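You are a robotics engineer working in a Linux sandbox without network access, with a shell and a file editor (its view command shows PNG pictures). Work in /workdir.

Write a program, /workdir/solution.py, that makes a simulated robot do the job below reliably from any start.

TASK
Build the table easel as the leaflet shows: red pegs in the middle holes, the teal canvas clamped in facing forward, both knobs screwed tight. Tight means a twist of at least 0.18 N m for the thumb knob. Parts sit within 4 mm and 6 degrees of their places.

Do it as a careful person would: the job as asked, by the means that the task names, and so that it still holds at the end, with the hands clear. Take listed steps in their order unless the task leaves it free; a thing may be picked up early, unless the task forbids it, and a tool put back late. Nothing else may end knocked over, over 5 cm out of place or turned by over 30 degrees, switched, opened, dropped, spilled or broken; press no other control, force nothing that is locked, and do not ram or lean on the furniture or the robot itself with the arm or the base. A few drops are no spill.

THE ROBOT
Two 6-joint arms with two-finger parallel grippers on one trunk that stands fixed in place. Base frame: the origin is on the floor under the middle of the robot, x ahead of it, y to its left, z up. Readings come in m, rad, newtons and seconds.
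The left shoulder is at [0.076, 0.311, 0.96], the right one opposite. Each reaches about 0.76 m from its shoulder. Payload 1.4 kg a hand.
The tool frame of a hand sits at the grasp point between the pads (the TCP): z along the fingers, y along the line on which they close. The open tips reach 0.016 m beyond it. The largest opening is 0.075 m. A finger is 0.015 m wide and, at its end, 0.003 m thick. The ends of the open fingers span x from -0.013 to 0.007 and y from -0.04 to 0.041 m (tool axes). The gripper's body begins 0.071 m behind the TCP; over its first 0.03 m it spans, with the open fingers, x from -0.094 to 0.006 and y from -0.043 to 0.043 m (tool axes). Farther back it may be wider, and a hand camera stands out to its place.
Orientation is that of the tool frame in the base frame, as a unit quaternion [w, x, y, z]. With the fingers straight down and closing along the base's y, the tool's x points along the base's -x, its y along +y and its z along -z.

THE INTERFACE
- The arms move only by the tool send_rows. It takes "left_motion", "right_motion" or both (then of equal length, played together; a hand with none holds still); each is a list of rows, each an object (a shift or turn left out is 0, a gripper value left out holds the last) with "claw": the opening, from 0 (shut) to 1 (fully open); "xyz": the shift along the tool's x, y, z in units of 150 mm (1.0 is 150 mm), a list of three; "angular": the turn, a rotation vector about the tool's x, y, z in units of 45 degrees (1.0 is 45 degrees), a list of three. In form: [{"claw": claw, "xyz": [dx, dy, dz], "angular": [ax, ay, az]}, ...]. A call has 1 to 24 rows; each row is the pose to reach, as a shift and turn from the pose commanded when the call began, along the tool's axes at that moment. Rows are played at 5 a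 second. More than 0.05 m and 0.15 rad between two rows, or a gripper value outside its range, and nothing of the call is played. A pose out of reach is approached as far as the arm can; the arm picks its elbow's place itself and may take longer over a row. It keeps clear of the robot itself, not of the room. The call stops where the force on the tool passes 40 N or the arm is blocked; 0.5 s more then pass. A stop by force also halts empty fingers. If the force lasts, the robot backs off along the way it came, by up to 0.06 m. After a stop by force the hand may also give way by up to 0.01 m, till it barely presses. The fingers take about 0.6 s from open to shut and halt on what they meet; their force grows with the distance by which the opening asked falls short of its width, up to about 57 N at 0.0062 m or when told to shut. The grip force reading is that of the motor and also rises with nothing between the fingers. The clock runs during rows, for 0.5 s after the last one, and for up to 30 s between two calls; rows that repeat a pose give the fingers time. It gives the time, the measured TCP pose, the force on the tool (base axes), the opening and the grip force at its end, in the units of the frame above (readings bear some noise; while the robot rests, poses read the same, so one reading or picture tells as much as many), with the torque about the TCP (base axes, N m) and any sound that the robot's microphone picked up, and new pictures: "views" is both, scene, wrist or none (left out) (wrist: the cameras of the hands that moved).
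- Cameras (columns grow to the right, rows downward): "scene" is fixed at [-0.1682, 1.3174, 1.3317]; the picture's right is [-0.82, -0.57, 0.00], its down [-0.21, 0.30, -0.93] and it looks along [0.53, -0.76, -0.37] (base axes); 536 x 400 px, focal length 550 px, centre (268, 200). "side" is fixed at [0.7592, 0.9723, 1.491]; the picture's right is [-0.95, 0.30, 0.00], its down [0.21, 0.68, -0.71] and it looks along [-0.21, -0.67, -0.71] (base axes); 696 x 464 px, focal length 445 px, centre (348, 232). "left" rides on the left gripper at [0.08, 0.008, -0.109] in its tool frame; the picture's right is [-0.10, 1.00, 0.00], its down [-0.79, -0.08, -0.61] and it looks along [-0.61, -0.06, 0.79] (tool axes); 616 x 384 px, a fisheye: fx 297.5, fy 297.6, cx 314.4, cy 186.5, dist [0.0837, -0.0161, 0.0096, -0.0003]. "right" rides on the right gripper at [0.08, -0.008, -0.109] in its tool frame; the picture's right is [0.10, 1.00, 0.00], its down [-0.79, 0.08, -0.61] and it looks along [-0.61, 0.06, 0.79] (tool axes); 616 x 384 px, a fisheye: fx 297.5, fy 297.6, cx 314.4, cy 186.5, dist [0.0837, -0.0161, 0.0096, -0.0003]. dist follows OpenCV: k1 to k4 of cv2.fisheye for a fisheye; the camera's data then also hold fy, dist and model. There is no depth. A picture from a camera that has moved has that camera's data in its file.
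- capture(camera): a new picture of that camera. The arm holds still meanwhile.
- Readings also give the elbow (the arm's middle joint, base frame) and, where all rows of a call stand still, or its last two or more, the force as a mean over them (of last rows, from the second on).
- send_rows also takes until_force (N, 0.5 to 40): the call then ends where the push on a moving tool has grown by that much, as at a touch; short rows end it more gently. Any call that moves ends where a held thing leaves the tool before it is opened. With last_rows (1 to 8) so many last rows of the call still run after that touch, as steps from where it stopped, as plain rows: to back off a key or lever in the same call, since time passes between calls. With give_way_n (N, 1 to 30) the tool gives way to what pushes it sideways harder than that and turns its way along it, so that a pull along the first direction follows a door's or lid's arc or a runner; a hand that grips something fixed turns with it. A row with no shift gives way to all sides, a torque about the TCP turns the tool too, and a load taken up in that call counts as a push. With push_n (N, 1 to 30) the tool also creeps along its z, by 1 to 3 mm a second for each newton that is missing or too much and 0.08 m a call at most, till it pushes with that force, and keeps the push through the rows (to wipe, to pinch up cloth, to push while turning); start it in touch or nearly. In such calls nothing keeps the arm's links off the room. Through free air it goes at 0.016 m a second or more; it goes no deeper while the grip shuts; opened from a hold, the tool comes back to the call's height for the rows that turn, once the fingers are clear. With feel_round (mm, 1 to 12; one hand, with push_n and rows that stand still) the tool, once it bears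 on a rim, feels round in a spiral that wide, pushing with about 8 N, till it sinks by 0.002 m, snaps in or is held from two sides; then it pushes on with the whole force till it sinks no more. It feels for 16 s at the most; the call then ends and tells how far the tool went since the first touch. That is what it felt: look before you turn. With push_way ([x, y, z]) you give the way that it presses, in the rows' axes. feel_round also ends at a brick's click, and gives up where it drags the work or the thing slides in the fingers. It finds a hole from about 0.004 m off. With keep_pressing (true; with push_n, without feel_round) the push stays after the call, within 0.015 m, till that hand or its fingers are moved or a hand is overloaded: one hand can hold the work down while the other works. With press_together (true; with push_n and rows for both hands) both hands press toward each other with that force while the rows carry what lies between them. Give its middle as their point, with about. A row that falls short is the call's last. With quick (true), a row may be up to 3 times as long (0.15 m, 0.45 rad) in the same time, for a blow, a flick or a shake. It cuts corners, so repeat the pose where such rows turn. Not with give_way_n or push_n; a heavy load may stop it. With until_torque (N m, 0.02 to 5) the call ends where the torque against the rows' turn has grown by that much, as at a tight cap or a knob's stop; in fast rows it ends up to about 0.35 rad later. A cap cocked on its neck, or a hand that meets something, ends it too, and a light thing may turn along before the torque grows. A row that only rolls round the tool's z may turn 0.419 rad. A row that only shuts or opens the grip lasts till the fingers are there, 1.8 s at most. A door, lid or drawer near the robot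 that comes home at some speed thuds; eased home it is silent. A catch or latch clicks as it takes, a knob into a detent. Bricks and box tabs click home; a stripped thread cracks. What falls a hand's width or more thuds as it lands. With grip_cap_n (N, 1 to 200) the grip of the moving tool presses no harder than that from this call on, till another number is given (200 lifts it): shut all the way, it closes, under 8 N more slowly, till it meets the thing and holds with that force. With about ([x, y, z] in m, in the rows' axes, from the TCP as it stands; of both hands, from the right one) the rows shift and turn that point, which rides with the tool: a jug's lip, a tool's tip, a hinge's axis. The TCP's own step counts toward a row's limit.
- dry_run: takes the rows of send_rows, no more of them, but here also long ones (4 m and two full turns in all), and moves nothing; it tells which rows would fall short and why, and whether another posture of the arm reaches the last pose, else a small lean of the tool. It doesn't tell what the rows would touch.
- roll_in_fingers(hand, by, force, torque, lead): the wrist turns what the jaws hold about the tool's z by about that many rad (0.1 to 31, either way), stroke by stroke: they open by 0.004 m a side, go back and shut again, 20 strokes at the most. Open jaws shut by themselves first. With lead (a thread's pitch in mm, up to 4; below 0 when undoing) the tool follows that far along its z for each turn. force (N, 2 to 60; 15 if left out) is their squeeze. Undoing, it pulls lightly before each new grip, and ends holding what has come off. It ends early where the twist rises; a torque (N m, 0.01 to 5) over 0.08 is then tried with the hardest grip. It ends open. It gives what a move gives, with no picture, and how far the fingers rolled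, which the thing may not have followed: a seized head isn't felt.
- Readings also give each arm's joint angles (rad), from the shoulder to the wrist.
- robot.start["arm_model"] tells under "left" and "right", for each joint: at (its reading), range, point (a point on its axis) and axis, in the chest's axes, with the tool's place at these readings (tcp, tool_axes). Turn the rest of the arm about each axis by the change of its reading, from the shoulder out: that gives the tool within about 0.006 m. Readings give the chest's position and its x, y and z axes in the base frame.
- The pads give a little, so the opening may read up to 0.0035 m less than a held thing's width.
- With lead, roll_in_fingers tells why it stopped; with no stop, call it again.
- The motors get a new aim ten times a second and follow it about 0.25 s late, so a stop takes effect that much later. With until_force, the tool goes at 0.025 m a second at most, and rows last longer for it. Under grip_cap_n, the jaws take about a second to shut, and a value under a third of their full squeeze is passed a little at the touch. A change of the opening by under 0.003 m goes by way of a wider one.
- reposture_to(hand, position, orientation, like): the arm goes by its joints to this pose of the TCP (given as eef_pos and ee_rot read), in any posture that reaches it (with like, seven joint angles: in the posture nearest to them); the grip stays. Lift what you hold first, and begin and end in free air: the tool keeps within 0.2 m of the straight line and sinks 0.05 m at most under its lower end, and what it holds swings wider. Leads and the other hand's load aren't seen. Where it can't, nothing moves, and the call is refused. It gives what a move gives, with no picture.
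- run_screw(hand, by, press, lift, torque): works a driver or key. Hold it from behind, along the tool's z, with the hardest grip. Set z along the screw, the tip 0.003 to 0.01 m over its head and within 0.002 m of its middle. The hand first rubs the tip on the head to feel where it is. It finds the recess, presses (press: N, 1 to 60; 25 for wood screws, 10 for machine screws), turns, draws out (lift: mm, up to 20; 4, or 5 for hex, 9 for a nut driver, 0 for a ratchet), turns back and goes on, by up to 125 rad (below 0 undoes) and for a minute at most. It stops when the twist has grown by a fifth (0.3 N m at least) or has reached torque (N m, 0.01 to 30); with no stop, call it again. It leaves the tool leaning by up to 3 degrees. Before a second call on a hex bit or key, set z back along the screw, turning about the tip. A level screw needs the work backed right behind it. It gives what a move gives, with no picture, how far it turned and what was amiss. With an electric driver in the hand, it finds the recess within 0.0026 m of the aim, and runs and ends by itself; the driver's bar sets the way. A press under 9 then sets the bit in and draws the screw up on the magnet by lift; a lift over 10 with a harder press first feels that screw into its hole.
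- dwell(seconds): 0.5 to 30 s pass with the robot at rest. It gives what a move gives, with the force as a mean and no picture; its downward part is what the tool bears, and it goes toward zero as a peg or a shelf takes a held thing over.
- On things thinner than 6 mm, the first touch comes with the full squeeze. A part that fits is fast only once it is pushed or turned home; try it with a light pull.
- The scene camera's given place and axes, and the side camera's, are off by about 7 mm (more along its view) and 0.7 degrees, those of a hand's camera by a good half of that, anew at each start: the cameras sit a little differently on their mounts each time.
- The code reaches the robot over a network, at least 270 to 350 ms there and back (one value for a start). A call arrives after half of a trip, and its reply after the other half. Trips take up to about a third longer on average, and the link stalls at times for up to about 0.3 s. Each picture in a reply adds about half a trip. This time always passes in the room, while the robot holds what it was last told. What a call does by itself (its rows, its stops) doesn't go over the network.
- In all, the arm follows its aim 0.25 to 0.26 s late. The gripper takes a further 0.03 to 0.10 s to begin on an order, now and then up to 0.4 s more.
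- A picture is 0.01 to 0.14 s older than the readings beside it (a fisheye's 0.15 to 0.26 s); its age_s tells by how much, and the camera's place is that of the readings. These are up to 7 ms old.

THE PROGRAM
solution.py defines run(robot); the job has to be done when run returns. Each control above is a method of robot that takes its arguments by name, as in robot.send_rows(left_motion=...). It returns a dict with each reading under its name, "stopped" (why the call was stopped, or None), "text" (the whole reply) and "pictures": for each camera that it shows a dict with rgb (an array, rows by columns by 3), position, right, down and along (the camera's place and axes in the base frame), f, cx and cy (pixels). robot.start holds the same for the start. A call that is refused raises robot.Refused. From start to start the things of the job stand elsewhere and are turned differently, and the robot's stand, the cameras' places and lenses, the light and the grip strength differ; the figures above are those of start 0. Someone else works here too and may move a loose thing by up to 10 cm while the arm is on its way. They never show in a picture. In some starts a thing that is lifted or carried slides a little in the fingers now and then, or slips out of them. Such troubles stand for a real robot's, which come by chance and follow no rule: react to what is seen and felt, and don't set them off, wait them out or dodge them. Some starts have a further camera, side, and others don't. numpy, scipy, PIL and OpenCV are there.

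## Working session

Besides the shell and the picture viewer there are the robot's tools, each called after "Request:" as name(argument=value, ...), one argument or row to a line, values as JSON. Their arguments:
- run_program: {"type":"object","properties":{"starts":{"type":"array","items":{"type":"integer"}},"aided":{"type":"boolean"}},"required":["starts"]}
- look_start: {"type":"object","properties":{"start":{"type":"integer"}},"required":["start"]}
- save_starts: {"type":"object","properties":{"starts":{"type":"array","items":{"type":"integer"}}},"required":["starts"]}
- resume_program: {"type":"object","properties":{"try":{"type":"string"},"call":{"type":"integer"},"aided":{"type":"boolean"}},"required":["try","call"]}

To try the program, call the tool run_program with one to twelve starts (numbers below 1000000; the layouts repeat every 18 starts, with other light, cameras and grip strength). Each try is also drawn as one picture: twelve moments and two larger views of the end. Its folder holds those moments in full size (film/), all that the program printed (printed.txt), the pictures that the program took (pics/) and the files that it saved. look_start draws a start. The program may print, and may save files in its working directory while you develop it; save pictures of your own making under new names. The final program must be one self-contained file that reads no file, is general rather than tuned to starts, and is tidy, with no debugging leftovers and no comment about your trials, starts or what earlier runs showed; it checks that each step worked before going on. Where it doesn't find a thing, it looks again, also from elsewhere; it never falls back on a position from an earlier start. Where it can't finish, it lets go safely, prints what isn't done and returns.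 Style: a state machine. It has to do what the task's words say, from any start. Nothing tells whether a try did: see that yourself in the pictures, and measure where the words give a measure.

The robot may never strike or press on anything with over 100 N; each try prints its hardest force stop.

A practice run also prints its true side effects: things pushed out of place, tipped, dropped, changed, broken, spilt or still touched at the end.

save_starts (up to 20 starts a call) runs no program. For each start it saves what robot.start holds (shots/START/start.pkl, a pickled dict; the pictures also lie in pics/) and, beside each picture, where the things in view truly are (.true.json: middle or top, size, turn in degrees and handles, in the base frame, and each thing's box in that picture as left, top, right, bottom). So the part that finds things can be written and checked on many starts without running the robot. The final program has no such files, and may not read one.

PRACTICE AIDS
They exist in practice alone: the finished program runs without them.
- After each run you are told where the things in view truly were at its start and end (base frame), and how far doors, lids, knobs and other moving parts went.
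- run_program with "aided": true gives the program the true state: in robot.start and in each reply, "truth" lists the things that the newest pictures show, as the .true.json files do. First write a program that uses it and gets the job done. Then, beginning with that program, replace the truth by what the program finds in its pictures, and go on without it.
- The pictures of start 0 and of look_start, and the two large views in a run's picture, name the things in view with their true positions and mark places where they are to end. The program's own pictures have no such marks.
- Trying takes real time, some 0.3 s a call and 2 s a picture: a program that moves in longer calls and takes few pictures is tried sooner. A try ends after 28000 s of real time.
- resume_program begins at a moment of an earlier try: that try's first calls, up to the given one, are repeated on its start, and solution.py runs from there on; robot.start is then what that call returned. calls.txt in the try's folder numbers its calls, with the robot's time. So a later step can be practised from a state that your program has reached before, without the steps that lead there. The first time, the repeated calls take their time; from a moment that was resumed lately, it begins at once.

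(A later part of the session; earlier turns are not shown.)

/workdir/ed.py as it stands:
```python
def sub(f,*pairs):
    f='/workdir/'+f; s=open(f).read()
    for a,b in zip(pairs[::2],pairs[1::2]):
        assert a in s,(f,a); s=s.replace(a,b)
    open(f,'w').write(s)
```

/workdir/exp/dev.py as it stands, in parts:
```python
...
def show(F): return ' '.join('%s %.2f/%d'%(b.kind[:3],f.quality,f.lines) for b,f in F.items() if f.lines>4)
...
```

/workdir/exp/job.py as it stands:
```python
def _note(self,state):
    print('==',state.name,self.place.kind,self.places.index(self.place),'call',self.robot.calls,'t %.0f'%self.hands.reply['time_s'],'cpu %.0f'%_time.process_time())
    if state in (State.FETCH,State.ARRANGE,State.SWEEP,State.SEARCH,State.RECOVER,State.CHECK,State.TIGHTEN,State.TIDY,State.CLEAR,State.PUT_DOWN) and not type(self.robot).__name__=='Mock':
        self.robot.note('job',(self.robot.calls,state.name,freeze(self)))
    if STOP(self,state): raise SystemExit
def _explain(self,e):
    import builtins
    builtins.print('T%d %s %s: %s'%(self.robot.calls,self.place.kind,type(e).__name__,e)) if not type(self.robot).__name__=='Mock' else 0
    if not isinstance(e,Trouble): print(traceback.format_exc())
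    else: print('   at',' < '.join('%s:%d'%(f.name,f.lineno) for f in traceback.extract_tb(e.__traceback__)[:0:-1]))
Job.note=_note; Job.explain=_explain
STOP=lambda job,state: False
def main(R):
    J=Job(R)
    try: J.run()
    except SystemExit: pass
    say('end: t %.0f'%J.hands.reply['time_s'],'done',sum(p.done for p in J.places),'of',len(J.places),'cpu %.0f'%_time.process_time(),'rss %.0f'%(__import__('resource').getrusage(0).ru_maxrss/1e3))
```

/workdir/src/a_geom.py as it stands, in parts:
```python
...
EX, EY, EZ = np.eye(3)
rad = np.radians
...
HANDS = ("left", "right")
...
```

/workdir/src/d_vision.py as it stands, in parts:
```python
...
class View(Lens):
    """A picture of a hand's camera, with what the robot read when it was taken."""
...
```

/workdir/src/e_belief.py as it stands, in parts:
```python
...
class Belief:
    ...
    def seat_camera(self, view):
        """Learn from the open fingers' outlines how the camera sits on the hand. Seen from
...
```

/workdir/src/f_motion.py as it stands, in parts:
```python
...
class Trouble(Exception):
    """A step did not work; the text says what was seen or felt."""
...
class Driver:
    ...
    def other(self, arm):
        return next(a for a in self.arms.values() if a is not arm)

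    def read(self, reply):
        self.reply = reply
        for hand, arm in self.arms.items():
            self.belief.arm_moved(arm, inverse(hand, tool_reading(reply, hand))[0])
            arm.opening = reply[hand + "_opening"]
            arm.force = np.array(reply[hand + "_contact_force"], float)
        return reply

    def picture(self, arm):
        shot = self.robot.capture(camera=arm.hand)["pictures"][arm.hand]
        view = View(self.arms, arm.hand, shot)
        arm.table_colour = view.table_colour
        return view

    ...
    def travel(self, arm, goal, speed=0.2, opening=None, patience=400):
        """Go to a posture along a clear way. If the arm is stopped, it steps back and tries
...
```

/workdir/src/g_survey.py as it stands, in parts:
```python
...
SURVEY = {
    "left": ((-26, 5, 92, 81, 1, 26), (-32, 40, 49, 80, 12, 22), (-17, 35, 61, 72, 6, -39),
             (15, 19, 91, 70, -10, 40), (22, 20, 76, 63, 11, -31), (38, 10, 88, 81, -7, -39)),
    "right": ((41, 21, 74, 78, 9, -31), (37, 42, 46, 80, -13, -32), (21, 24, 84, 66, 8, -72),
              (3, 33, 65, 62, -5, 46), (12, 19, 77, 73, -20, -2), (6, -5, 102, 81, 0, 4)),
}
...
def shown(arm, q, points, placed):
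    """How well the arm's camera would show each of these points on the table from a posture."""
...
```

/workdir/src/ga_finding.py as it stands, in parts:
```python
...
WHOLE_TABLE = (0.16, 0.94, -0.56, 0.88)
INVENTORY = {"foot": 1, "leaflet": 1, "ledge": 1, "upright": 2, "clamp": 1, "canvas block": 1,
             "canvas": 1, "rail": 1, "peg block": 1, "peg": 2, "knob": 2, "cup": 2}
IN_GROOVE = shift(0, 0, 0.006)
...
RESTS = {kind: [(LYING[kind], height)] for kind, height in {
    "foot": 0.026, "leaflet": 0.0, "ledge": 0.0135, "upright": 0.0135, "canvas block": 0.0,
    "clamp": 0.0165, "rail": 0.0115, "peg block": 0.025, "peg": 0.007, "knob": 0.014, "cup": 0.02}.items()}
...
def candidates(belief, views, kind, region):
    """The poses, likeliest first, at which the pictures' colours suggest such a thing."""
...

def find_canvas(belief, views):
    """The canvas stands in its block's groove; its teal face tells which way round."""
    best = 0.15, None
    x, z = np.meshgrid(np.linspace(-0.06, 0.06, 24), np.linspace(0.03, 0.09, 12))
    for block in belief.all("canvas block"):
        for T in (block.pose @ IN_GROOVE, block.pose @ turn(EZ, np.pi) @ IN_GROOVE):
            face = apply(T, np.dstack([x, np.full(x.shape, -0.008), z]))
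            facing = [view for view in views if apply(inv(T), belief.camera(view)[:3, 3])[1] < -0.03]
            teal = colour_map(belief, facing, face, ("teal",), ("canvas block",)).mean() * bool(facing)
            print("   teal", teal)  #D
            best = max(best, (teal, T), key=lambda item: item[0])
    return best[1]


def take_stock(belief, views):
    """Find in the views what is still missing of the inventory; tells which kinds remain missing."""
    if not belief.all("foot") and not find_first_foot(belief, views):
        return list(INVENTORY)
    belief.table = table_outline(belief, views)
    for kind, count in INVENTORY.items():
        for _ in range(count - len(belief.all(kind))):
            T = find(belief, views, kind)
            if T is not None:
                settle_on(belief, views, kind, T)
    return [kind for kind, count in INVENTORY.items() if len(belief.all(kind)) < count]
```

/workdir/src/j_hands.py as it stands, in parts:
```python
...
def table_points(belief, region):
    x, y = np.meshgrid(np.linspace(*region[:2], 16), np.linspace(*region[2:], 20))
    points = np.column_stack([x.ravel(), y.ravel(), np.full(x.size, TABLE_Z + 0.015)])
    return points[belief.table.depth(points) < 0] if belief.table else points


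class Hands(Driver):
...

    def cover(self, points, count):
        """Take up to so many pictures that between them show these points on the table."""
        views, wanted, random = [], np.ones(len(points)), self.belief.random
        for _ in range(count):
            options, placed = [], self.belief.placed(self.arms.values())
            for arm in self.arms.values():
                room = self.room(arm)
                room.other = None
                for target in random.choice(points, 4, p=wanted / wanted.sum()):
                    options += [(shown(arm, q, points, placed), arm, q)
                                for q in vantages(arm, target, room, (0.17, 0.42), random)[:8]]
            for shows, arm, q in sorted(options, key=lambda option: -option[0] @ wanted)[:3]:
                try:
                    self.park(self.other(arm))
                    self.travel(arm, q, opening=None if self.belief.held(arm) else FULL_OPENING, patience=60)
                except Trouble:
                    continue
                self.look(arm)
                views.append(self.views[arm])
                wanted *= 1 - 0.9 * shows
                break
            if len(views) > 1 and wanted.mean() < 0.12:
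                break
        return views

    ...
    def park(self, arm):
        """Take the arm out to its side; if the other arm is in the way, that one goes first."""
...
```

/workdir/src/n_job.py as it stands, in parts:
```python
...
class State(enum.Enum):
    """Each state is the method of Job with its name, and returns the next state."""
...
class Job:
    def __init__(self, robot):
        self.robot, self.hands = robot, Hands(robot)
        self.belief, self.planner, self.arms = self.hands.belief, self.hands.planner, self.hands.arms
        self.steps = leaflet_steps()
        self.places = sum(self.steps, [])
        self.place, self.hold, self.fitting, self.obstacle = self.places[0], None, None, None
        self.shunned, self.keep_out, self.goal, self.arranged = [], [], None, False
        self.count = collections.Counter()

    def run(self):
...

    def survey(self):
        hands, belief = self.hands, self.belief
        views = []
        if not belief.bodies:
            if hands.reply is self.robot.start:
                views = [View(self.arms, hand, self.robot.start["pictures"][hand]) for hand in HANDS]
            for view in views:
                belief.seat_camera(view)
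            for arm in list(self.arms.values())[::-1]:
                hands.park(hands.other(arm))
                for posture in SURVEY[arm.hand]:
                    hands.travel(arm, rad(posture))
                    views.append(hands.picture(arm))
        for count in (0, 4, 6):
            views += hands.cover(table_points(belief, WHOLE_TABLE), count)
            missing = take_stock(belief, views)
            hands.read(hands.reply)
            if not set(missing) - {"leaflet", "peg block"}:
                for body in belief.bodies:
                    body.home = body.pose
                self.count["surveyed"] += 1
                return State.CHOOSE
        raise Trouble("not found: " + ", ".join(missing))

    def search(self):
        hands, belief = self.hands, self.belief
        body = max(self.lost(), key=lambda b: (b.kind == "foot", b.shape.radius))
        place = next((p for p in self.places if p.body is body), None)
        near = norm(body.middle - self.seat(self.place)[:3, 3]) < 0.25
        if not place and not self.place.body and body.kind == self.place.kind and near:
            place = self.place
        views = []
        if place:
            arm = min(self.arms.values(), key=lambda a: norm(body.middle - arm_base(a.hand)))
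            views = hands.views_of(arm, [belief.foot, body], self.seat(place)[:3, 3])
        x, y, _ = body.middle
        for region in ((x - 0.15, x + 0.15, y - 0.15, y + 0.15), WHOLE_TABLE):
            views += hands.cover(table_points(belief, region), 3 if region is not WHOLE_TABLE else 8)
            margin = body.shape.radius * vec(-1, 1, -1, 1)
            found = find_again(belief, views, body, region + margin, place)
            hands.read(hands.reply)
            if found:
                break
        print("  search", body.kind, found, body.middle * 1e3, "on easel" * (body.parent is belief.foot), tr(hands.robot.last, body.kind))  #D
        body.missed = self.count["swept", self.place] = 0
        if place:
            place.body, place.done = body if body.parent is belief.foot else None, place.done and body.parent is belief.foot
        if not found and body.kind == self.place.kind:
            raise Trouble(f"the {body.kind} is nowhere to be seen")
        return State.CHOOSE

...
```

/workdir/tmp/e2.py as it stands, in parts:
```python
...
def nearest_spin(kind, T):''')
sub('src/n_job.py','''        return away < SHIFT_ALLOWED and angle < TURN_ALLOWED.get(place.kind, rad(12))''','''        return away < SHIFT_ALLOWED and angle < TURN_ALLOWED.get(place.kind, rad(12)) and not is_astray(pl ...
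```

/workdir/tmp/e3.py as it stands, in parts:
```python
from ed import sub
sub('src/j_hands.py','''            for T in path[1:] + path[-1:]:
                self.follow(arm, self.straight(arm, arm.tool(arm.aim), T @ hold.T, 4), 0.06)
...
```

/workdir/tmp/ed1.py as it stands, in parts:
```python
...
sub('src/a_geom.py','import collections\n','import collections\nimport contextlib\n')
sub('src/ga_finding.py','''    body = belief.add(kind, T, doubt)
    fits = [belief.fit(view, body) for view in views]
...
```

View /workdir/tmp/a.png

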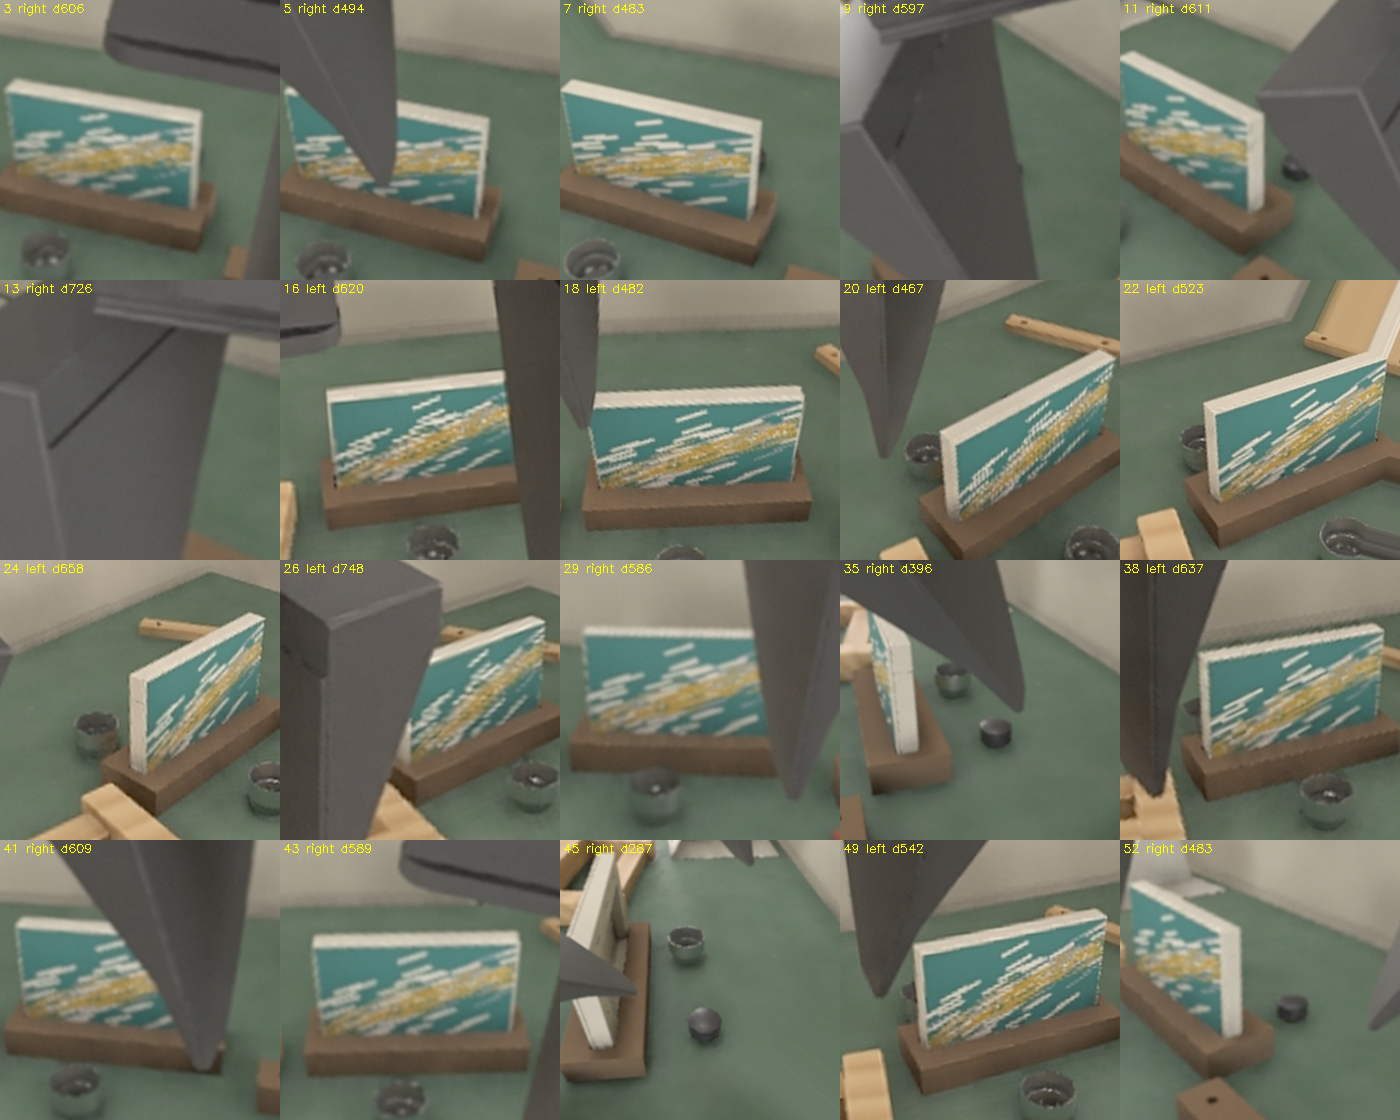

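```bash
cd /workdir && for r in runs/022_start*; do echo -n "${r: -3} "; awk '/== CHOOSE/{exit} /cand (knob|cup|peg [0-9])/{printf "%s:%s/%s ", substr($2,1,1), $3, $4}' $r/log.txt | cut -c1-260; echo; grep -m1 "== CHOOSE" $r/log.txt; done | grep -v "^$" | paste - - | cut -c1-330
```

```text
118 p:0.88/0.91 p:0.88/0.36 p:0.86/0.86 p:0.86/0.41 p:0.87/0.87 p:0.87/0.42 k:0.89/0.86 k:0.70/0.52 k:0.64/0.49 k:0.71/0.48 k:0.64/0.48 k:0.50/0.57 c:0.80/0.72 c:0.39/0.00 c:0.39/0.00 c:0.39/0.00 c:0.39/0.00 c:0.39/0.03 c:0.63/0.04 c:0.63/0.04 c:0.63/0.09 c:0.63/0	== CHOOSE upright 0 call 56 t 182 cpu 76
119 p:0.78/0.85 p:0.78/0.84 p:0.78/0.41 p:0.77/0.84 p:0.77/0.42 k:0.84/0.85 k:0.82/0.86 k:0.62/0.63 k:0.82/0.86 k:0.63/0.65 c:0.76/0.83 c:0.69/0.91 c:0.76/0.83 	== CHOOSE upright 0 call 26 t 50 cpu 54
120 p:0.84/0.85 p:0.84/0.41 p:0.82/0.86 p:0.82/0.40 p:0.85/0.83 p:0.85/0.42 k:0.87/0.93 k:0.86/0.91 k:0.63/0.56 k:0.86/0.91 k:0.63/0.56 c:0.80/0.74 c:0.79/0.80 c:0.80/0.75 	== CHOOSE upright 0 call 26 t 50 cpu 53
121 p:0.84/0.80 p:0.84/0.36 p:0.83/0.87 p:0.83/0.39 p:0.84/0.78 p:0.84/0.39 k:0.86/0.77 k:0.85/0.76 k:0.85/0.76 c:0.79/0.93 c:0.74/0.87 c:0.75/0.70 	== CHOOSE upright 0 call 26 t 51 cpu 52
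122 p:0.87/0.88 p:0.84/0.83 p:0.84/0.36 p:0.84/0.83 p:0.84/0.36 k:0.86/0.80 k:0.85/0.84 k:0.86/0.80 c:0.79/0.82 c:0.71/0.86 c:0.71/0.89 	== CHOOSE upright 0 call 26 t 50 cpu 54
123 p:0.84/0.80 p:0.84/0.46 p:0.79/0.80 p:0.79/0.80 k:0.87/0.87 k:0.86/0.83 k:0.86/0.83 c:0.78/0.82 c:0.77/0.93 c:0.78/0.81 	== CHOOSE upright 0 call 26 t 53 cpu 53
124 p:0.86/0.91 p:0.86/0.36 p:0.80/0.83 p:0.80/0.42 p:0.79/0.82 p:0.79/0.42 k:0.89/0.86 k:0.79/0.89 k:0.79/0.89 k:0.58/0.44 c:0.71/0.71 c:0.70/0.90 c:0.71/0.72 	== CHOOSE upright 0 call 26 t 52 cpu 52
125 p:0.85/0.86 p:0.85/0.34 p:0.85/0.84 p:0.85/0.39 p:0.85/0.84 p:0.85/0.35 k:0.88/0.82 k:0.88/0.92 k:0.69/0.66 k:0.88/0.81 k:0.69/0.64 c:0.81/0.60 c:0.66/0.89 c:0.81/0.60 	== CHOOSE upright 0 call 26 t 50 cpu 53
126 p:0.87/0.83 p:0.87/0.35 p:0.69/0.77 p:0.69/0.40 p:0.69/0.77 p:0.69/0.42 k:0.88/0.88 k:0.83/0.84 k:0.62/0.57 k:0.83/0.83 k:0.62/0.56 c:0.81/0.73 c:0.78/0.91 c:0.81/0.75 	== CHOOSE upright 0 call 26 t 54 cpu 53
127 p:0.88/0.83 p:0.88/0.38 p:0.81/0.87 p:0.81/0.37 p:0.88/0.82 p:0.88/0.39 k:0.89/0.87 k:0.80/0.82 k:0.66/0.62 k:0.66/0.54 k:0.80/0.84 k:0.66/0.62 k:0.66/0.50 c:0.83/0.88 c:0.78/0.77 c:0.77/0.78 	== CHOOSE upright 0 call 26 t 50 cpu 54
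128 p:0.85/0.84 p:0.85/0.33 p:0.82/0.85 p:0.82/0.43 p:0.82/0.84 p:0.82/0.42 k:0.89/0.90 k:0.62/0.73 k:0.53/0.38 c:0.77/0.91 c:0.72/0.90 c:0.73/0.90 	== CHOOSE upright 0 call 26 t 54 cpu 53
129 p:0.87/0.85 p:0.87/0.45 p:0.85/0.89 p:0.85/0.42 p:0.88/0.84 p:0.88/0.47 k:0.86/0.89 k:0.84/0.90 k:0.65/0.60 k:0.85/0.90 k:0.65/0.62 c:0.84/0.85 c:0.70/0.84 c:0.69/0.85 	== CHOOSE upright 0 call 26 t 51 cpu 54
```

```bash
cd /workdir && cat > tmp/e4.py <<'E'
from ed import sub
sub('src/ga_finding.py','''"peg": 2, "knob": 2, "cup": 2}''','''"peg": 2, "cup": 2, "knob": 2}''',
'''    """Find in the views what is still missing of the inventory; tells which kinds remain missing."""
''','''    """Find in the views what is still missing of the inventory; tells which kinds remain missing.
    The knobs are found anew each time, as a cup seen from afar may pass for one."""
    belief.bodies = [body for body in belief.bodies if body.kind != "knob"]
''','''def find_canvas(belief, views):''','''def hints(belief, views, kinds):
    """Points on the table at which the views' colours suggest things of these kinds."""
    return np.array([spot[:3, 3] + 0.015 * EZ for kind in kinds if kind in RESTS
                     for _, spot, _ in candidates(belief, views, kind, WHOLE_TABLE)[:2]])


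def find_canvas(belief, views):''')
sub('src/j_hands.py','''    def cover(self, points, count):
        """Take up to so many pictures that between them show these points on the table."""
        views, wanted, random = [], np.ones(len(points)), self.belief.random
        for _ in range(count):
            options, placed = [], self.belief.placed(self.arms.values())
''','''    def cover(self, points, count, earlier=()):
        """Take up to so many pictures that between them show these points on the table, above
        all those that the earlier views do not show."""
        views, wanted, random = [], np.ones(len(points)), self.belief.random
        placed = self.belief.placed(self.arms.values())
        for view in earlier:
            wanted *= 1 - 0.7 * shown(self.arms[view.hand], view.q, points, placed)
        enough = 0.12 * wanted.sum()
        for _ in range(count if len(points) else 0):
            options = []
''','''wanted.mean() < 0.12:''','''wanted.sum() < enough:''')
sub('src/n_job.py','''    def survey(self):
        hands, belief = self.hands, self.belief
        views = []
        if not belief.bodies:
            if hands.reply is self.robot.start:
                views = [View(self.arms, hand, self.robot.start["pictures"][hand]) for hand in HANDS]
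            for view in views:
                belief.seat_camera(view)
            for arm in list(self.arms.values())[::-1]:
                hands.park(hands.other(arm))
                for posture in SURVEY[arm.hand]:
                    hands.travel(arm, rad(posture))
                    views.append(hands.picture(arm))
        for count in (0, 4, 6):
            views += hands.cover(table_points(belief, WHOLE_TABLE), count)
            missing = take_stock(belief, views)
            hands.read(hands.reply)
            if not set(missing) - {"leaflet", "peg block"}:
                for body in belief.bodies:
                    body.home = body.pose
                self.count["surveyed"] += 1
                return State.CHOOSE
        raise Trouble("not found: " + ", ".join(missing))
''','''    def first_views(self):
        hands, views = self.hands, []
        if hands.reply is self.robot.start:
            views = [View(self.arms, hand, self.robot.start["pictures"][hand]) for hand in HANDS]
        for view in views:
            self.belief.seat_camera(view)
        for arm in list(self.arms.values())[::-1]:
            hands.park(hands.other(arm))
            for posture in SURVEY[arm.hand]:
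                hands.travel(arm, rad(posture))
                views.append(hands.picture(arm))
        return views

    def survey(self):
        hands, belief = self.hands, self.belief
        views = self.views = self.views or self.first_views()
        belief.bodies = []
        for _ in range(3):
            missing = take_stock(belief, views)
            hands.read(hands.reply)
            if not set(missing) - {"leaflet", "peg block"}:
                for body in belief.bodies:
                    body.home = body.pose
                self.count["surveyed"] += 1
                self.views = []
                return State.CHOOSE
            suspects = hints(belief, views, missing)
            hands.read(hands.reply)
            views += hands.cover(suspects, 2)
            views += hands.cover(table_points(belief, WHOLE_TABLE), 3, views)
        raise Trouble("not found: " + ", ".join(missing))
''','''        self.shunned, self.keep_out, self.goal, self.arranged = [], [], None, False
''','''        self.shunned, self.keep_out, self.goal, self.arranged = [], [], None, False
        self.views = []
''','''3 if region is not WHOLE_TABLE else 8)''','''3 if region is not WHOLE_TABLE else 8, views)''')
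E
PYTHONPATH=$PYTHONPATH:/workdir python3 tmp/e4.py; cat tmp/dryA.out tmp/dryB.out; sed -n 1,94p src/d_vision.py
```

```text
0 cpu 193 robot 1274 push 4 slide 2 clear 0 take 18 troubles 0 The easel is built.
1 cpu 137 robot 1136 push 0 slide 4 clear 0 take 17 troubles 0 The easel is built.
9 cpu 205 robot 1374 push 2 slide 6 clear 0 take 18 troubles 1 The easel is built.
10 cpu 103 robot 983 push 0 slide 3 clear 0 take 13 troubles 0 The easel is built.
from c_parts import *

# ---------------------------------------------------------------- pictures

# Colours as log(red / green), log(blue / green) and log(brightness), all against the table's:
# the middle and the spread of each.
COLOURS = {
    "table": ((0.0, 0.0, 0.0), (0.045, 0.05, 0.7)),
    "wood": ((0.42, -0.17, 0.4), (0.09, 0.09, 0.7)),
    "brown": ((0.43, -0.07, -0.35), (0.07, 0.08, 0.45)),
    "maroon": ((0.51, -0.01, -0.2), (0.09, 0.09, 0.6)),
    "red": ((1.1, 0.05, -0.2), (0.25, 0.15, 0.7)),
    "black": ((0.19, 0.18, -0.75), (0.08, 0.09, 0.5)),
    "steel": ((0.17, 0.15, -0.1), (0.08, 0.09, 1.0)),
    "teal": ((-0.55, 0.12, -0.1), (0.25, 0.12, 0.6)),
    "linen": ((0.26, 0.05, 0.3), (0.07, 0.08, 0.6)),
    "white": ((0.24, 0.15, 0.7), (0.08, 0.09, 0.35)),
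}
USUAL_TABLE_COLOUR = vec(-0.2, -0.2, 5.5)


class Lens:
    """How a hand's fisheye camera maps the room onto its pixels."""

    def __init__(self, picture):
        self.focal = vec(picture["f"], picture.get("fy", picture["f"]))
        self.centre, self.bend = vec(picture["cx"], picture["cy"]), np.array(picture["dist"], float)
        self.size = vec(*np.shape(picture["rgb"])[1::-1])

    def project(self, points):
        """Pixels of points that are given in the camera's frame."""
        off_axis = np.hypot(points[..., 0], points[..., 1]) + 1e-12
        t = np.minimum(np.arctan2(off_axis, points[..., 2]), 1.6)
        k, t2 = self.bend, t * t
        scale = t * (1 + t2 * (k[0] + t2 * (k[1] + t2 * (k[2] + t2 * k[3])))) / off_axis
        return self.centre + self.focal * points[..., :2] * scale[..., None]

    def inside(self, pixels, border=3):
        return ((pixels > border) & (pixels < self.size - 1 - border)).all(-1)


class View(Lens):
    """A picture of a hand's camera, with what the robot read when it was taken."""

    def __init__(self, arms, hand, picture):
        super().__init__(picture)
        self.hand, table_colour = hand, arms[hand].table_colour
        self.postures = {side: (arm.q, arm.opening) for side, arm in arms.items()}
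        self.q = inverse(hand, camera_pose(picture) @ inv(arms[hand].mount))[0]
        self.image = cv2.GaussianBlur(np.array(picture["rgb"], np.float32), (0, 0), 0.6)
        red, green, blue = np.moveaxis(cv2.GaussianBlur(self.image, (0, 0), 0.5) + 4, 2, 0)
        tints = np.log(np.dstack([red / green, blue / green, red + green + blue]))
        table = (np.abs(tints[..., :2] - table_colour[:2]).max(2) < 0.13) & (tints[..., 0] < -0.05)
        self.table_colour = np.median(tints[table], 0) if table.mean() > 0.03 else table_colour
        self.tints = tints - np.float32(self.table_colour)
        self.likenesses = {}

    def hands(self, belief):
        """Both hands as they stood when the picture was taken, as (shape, pose)."""
        return [part for side, (q, opening) in self.postures.items()
                for part in hand_shapes(opening, belief.arms[side].tool(self.q if side == self.hand else q))]

    def likeness(self, colours):
        """For each pixel, from 0 to 1, how well it fits one of these colours."""
        if colours not in self.likenesses:
            away = np.min([(((self.tints - np.float32(COLOURS[c][0])) / np.float32(COLOURS[c][1]))
                            ** 2).sum(2) for c in colours], axis=0)
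            self.likenesses = {colours: np.minimum(2 * np.exp(-0.5 * away), 1)}
        return self.likenesses[colours]

    def edge_peaks(self, pixels, normals, reach, colours, inner, outer):
        """Along each normal, the likeliest edges within reach: their offsets and their scores.
        inner and outer tell whether the side before it has these colours and the side beyond
        it others."""
        steps = np.arange(-reach - 3, reach + 3.01, 0.5)
        line = pixels[:, None] + steps[:, None] * normals[:, None]
        across = normals[:, None, ::-1] * vec(-1, 1)
        before, middle, after = (sample(self.image, line + k * across, cv2.INTER_CUBIC)
                                 for k in (-1.2, 0, 1.2))
        profile = (before + middle + after) / 3
        slope = np.linalg.norm(profile[:, 6:-4] - profile[:, 4:-6], axis=2)
        askew = np.linalg.norm(after - before, axis=2)[:, 5:-5] / 2.4
        strength = (slope - askew) / (profile[:, 5:-5].mean(2) + 30)
        like = sample(self.likeness(colours), line)
        score = np.clip((strength - 0.02) / 0.09, 0, 1)
        score *= 1 - inner[:, None] * 0.85 * (1 - np.maximum(like[:, :-10], like[:, 2:-8]))
        score *= 1 - outer[:, None] * 0.7 * np.minimum(like[:, 10:], like[:, 8:-2])
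        a, b, c = slope[:, :-2], slope[:, 1:-1], slope[:, 2:]
        score = np.where((b >= a) & (b > c) & self.inside(line[:, 6:-6], 1), score[:, 1:-1], 0)
        offset = steps[6:-6] + np.clip(0.25 * (a - c) / np.minimum(a - 2 * b + c, -1e-9), -0.5, 0.5)
        best = np.argsort(-score, axis=1)[:, :2 + int(reach / 6)]
        return np.take_along_axis(offset, best, 1), np.take_along_axis(score, best, 1)
```

```bash
cd /workdir; cat tmp/dryA.out; cat tmp/dryB.out; ps aux | grep dry.py | head; wc -l src/*.py
```

```text
0 cpu 193 robot 1274 push 4 slide 2 clear 0 take 18 troubles 0 The easel is built.
1 cpu 137 robot 1136 push 0 slide 4 clear 0 take 17 troubles 0 The easel is built.
9 cpu 205 robot 1374 push 2 slide 6 clear 0 take 18 troubles 1 The easel is built.
10 cpu 103 robot 983 push 0 slide 3 clear 0 take 13 troubles 0 The easel is built.
agent    15831  0.0  0.0   4320  2688 ?        S    07:04   0:00 grep dry.py
   165 src/a_geom.py
   152 src/b_shapes.py
   109 src/c_parts.py
   222 src/d_vision.py
   320 src/e_belief.py
   323 src/f_motion.py
    89 src/g_survey.py
   219 src/ga_finding.py
   363 src/h_plans.py
   170 src/i_stand.py
   270 src/j_hands.py
   316 src/k_fitting.py
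   134 src/l_screwing.py
   231 src/m_pushing.py
   525 src/n_job.py
  3608 total
```

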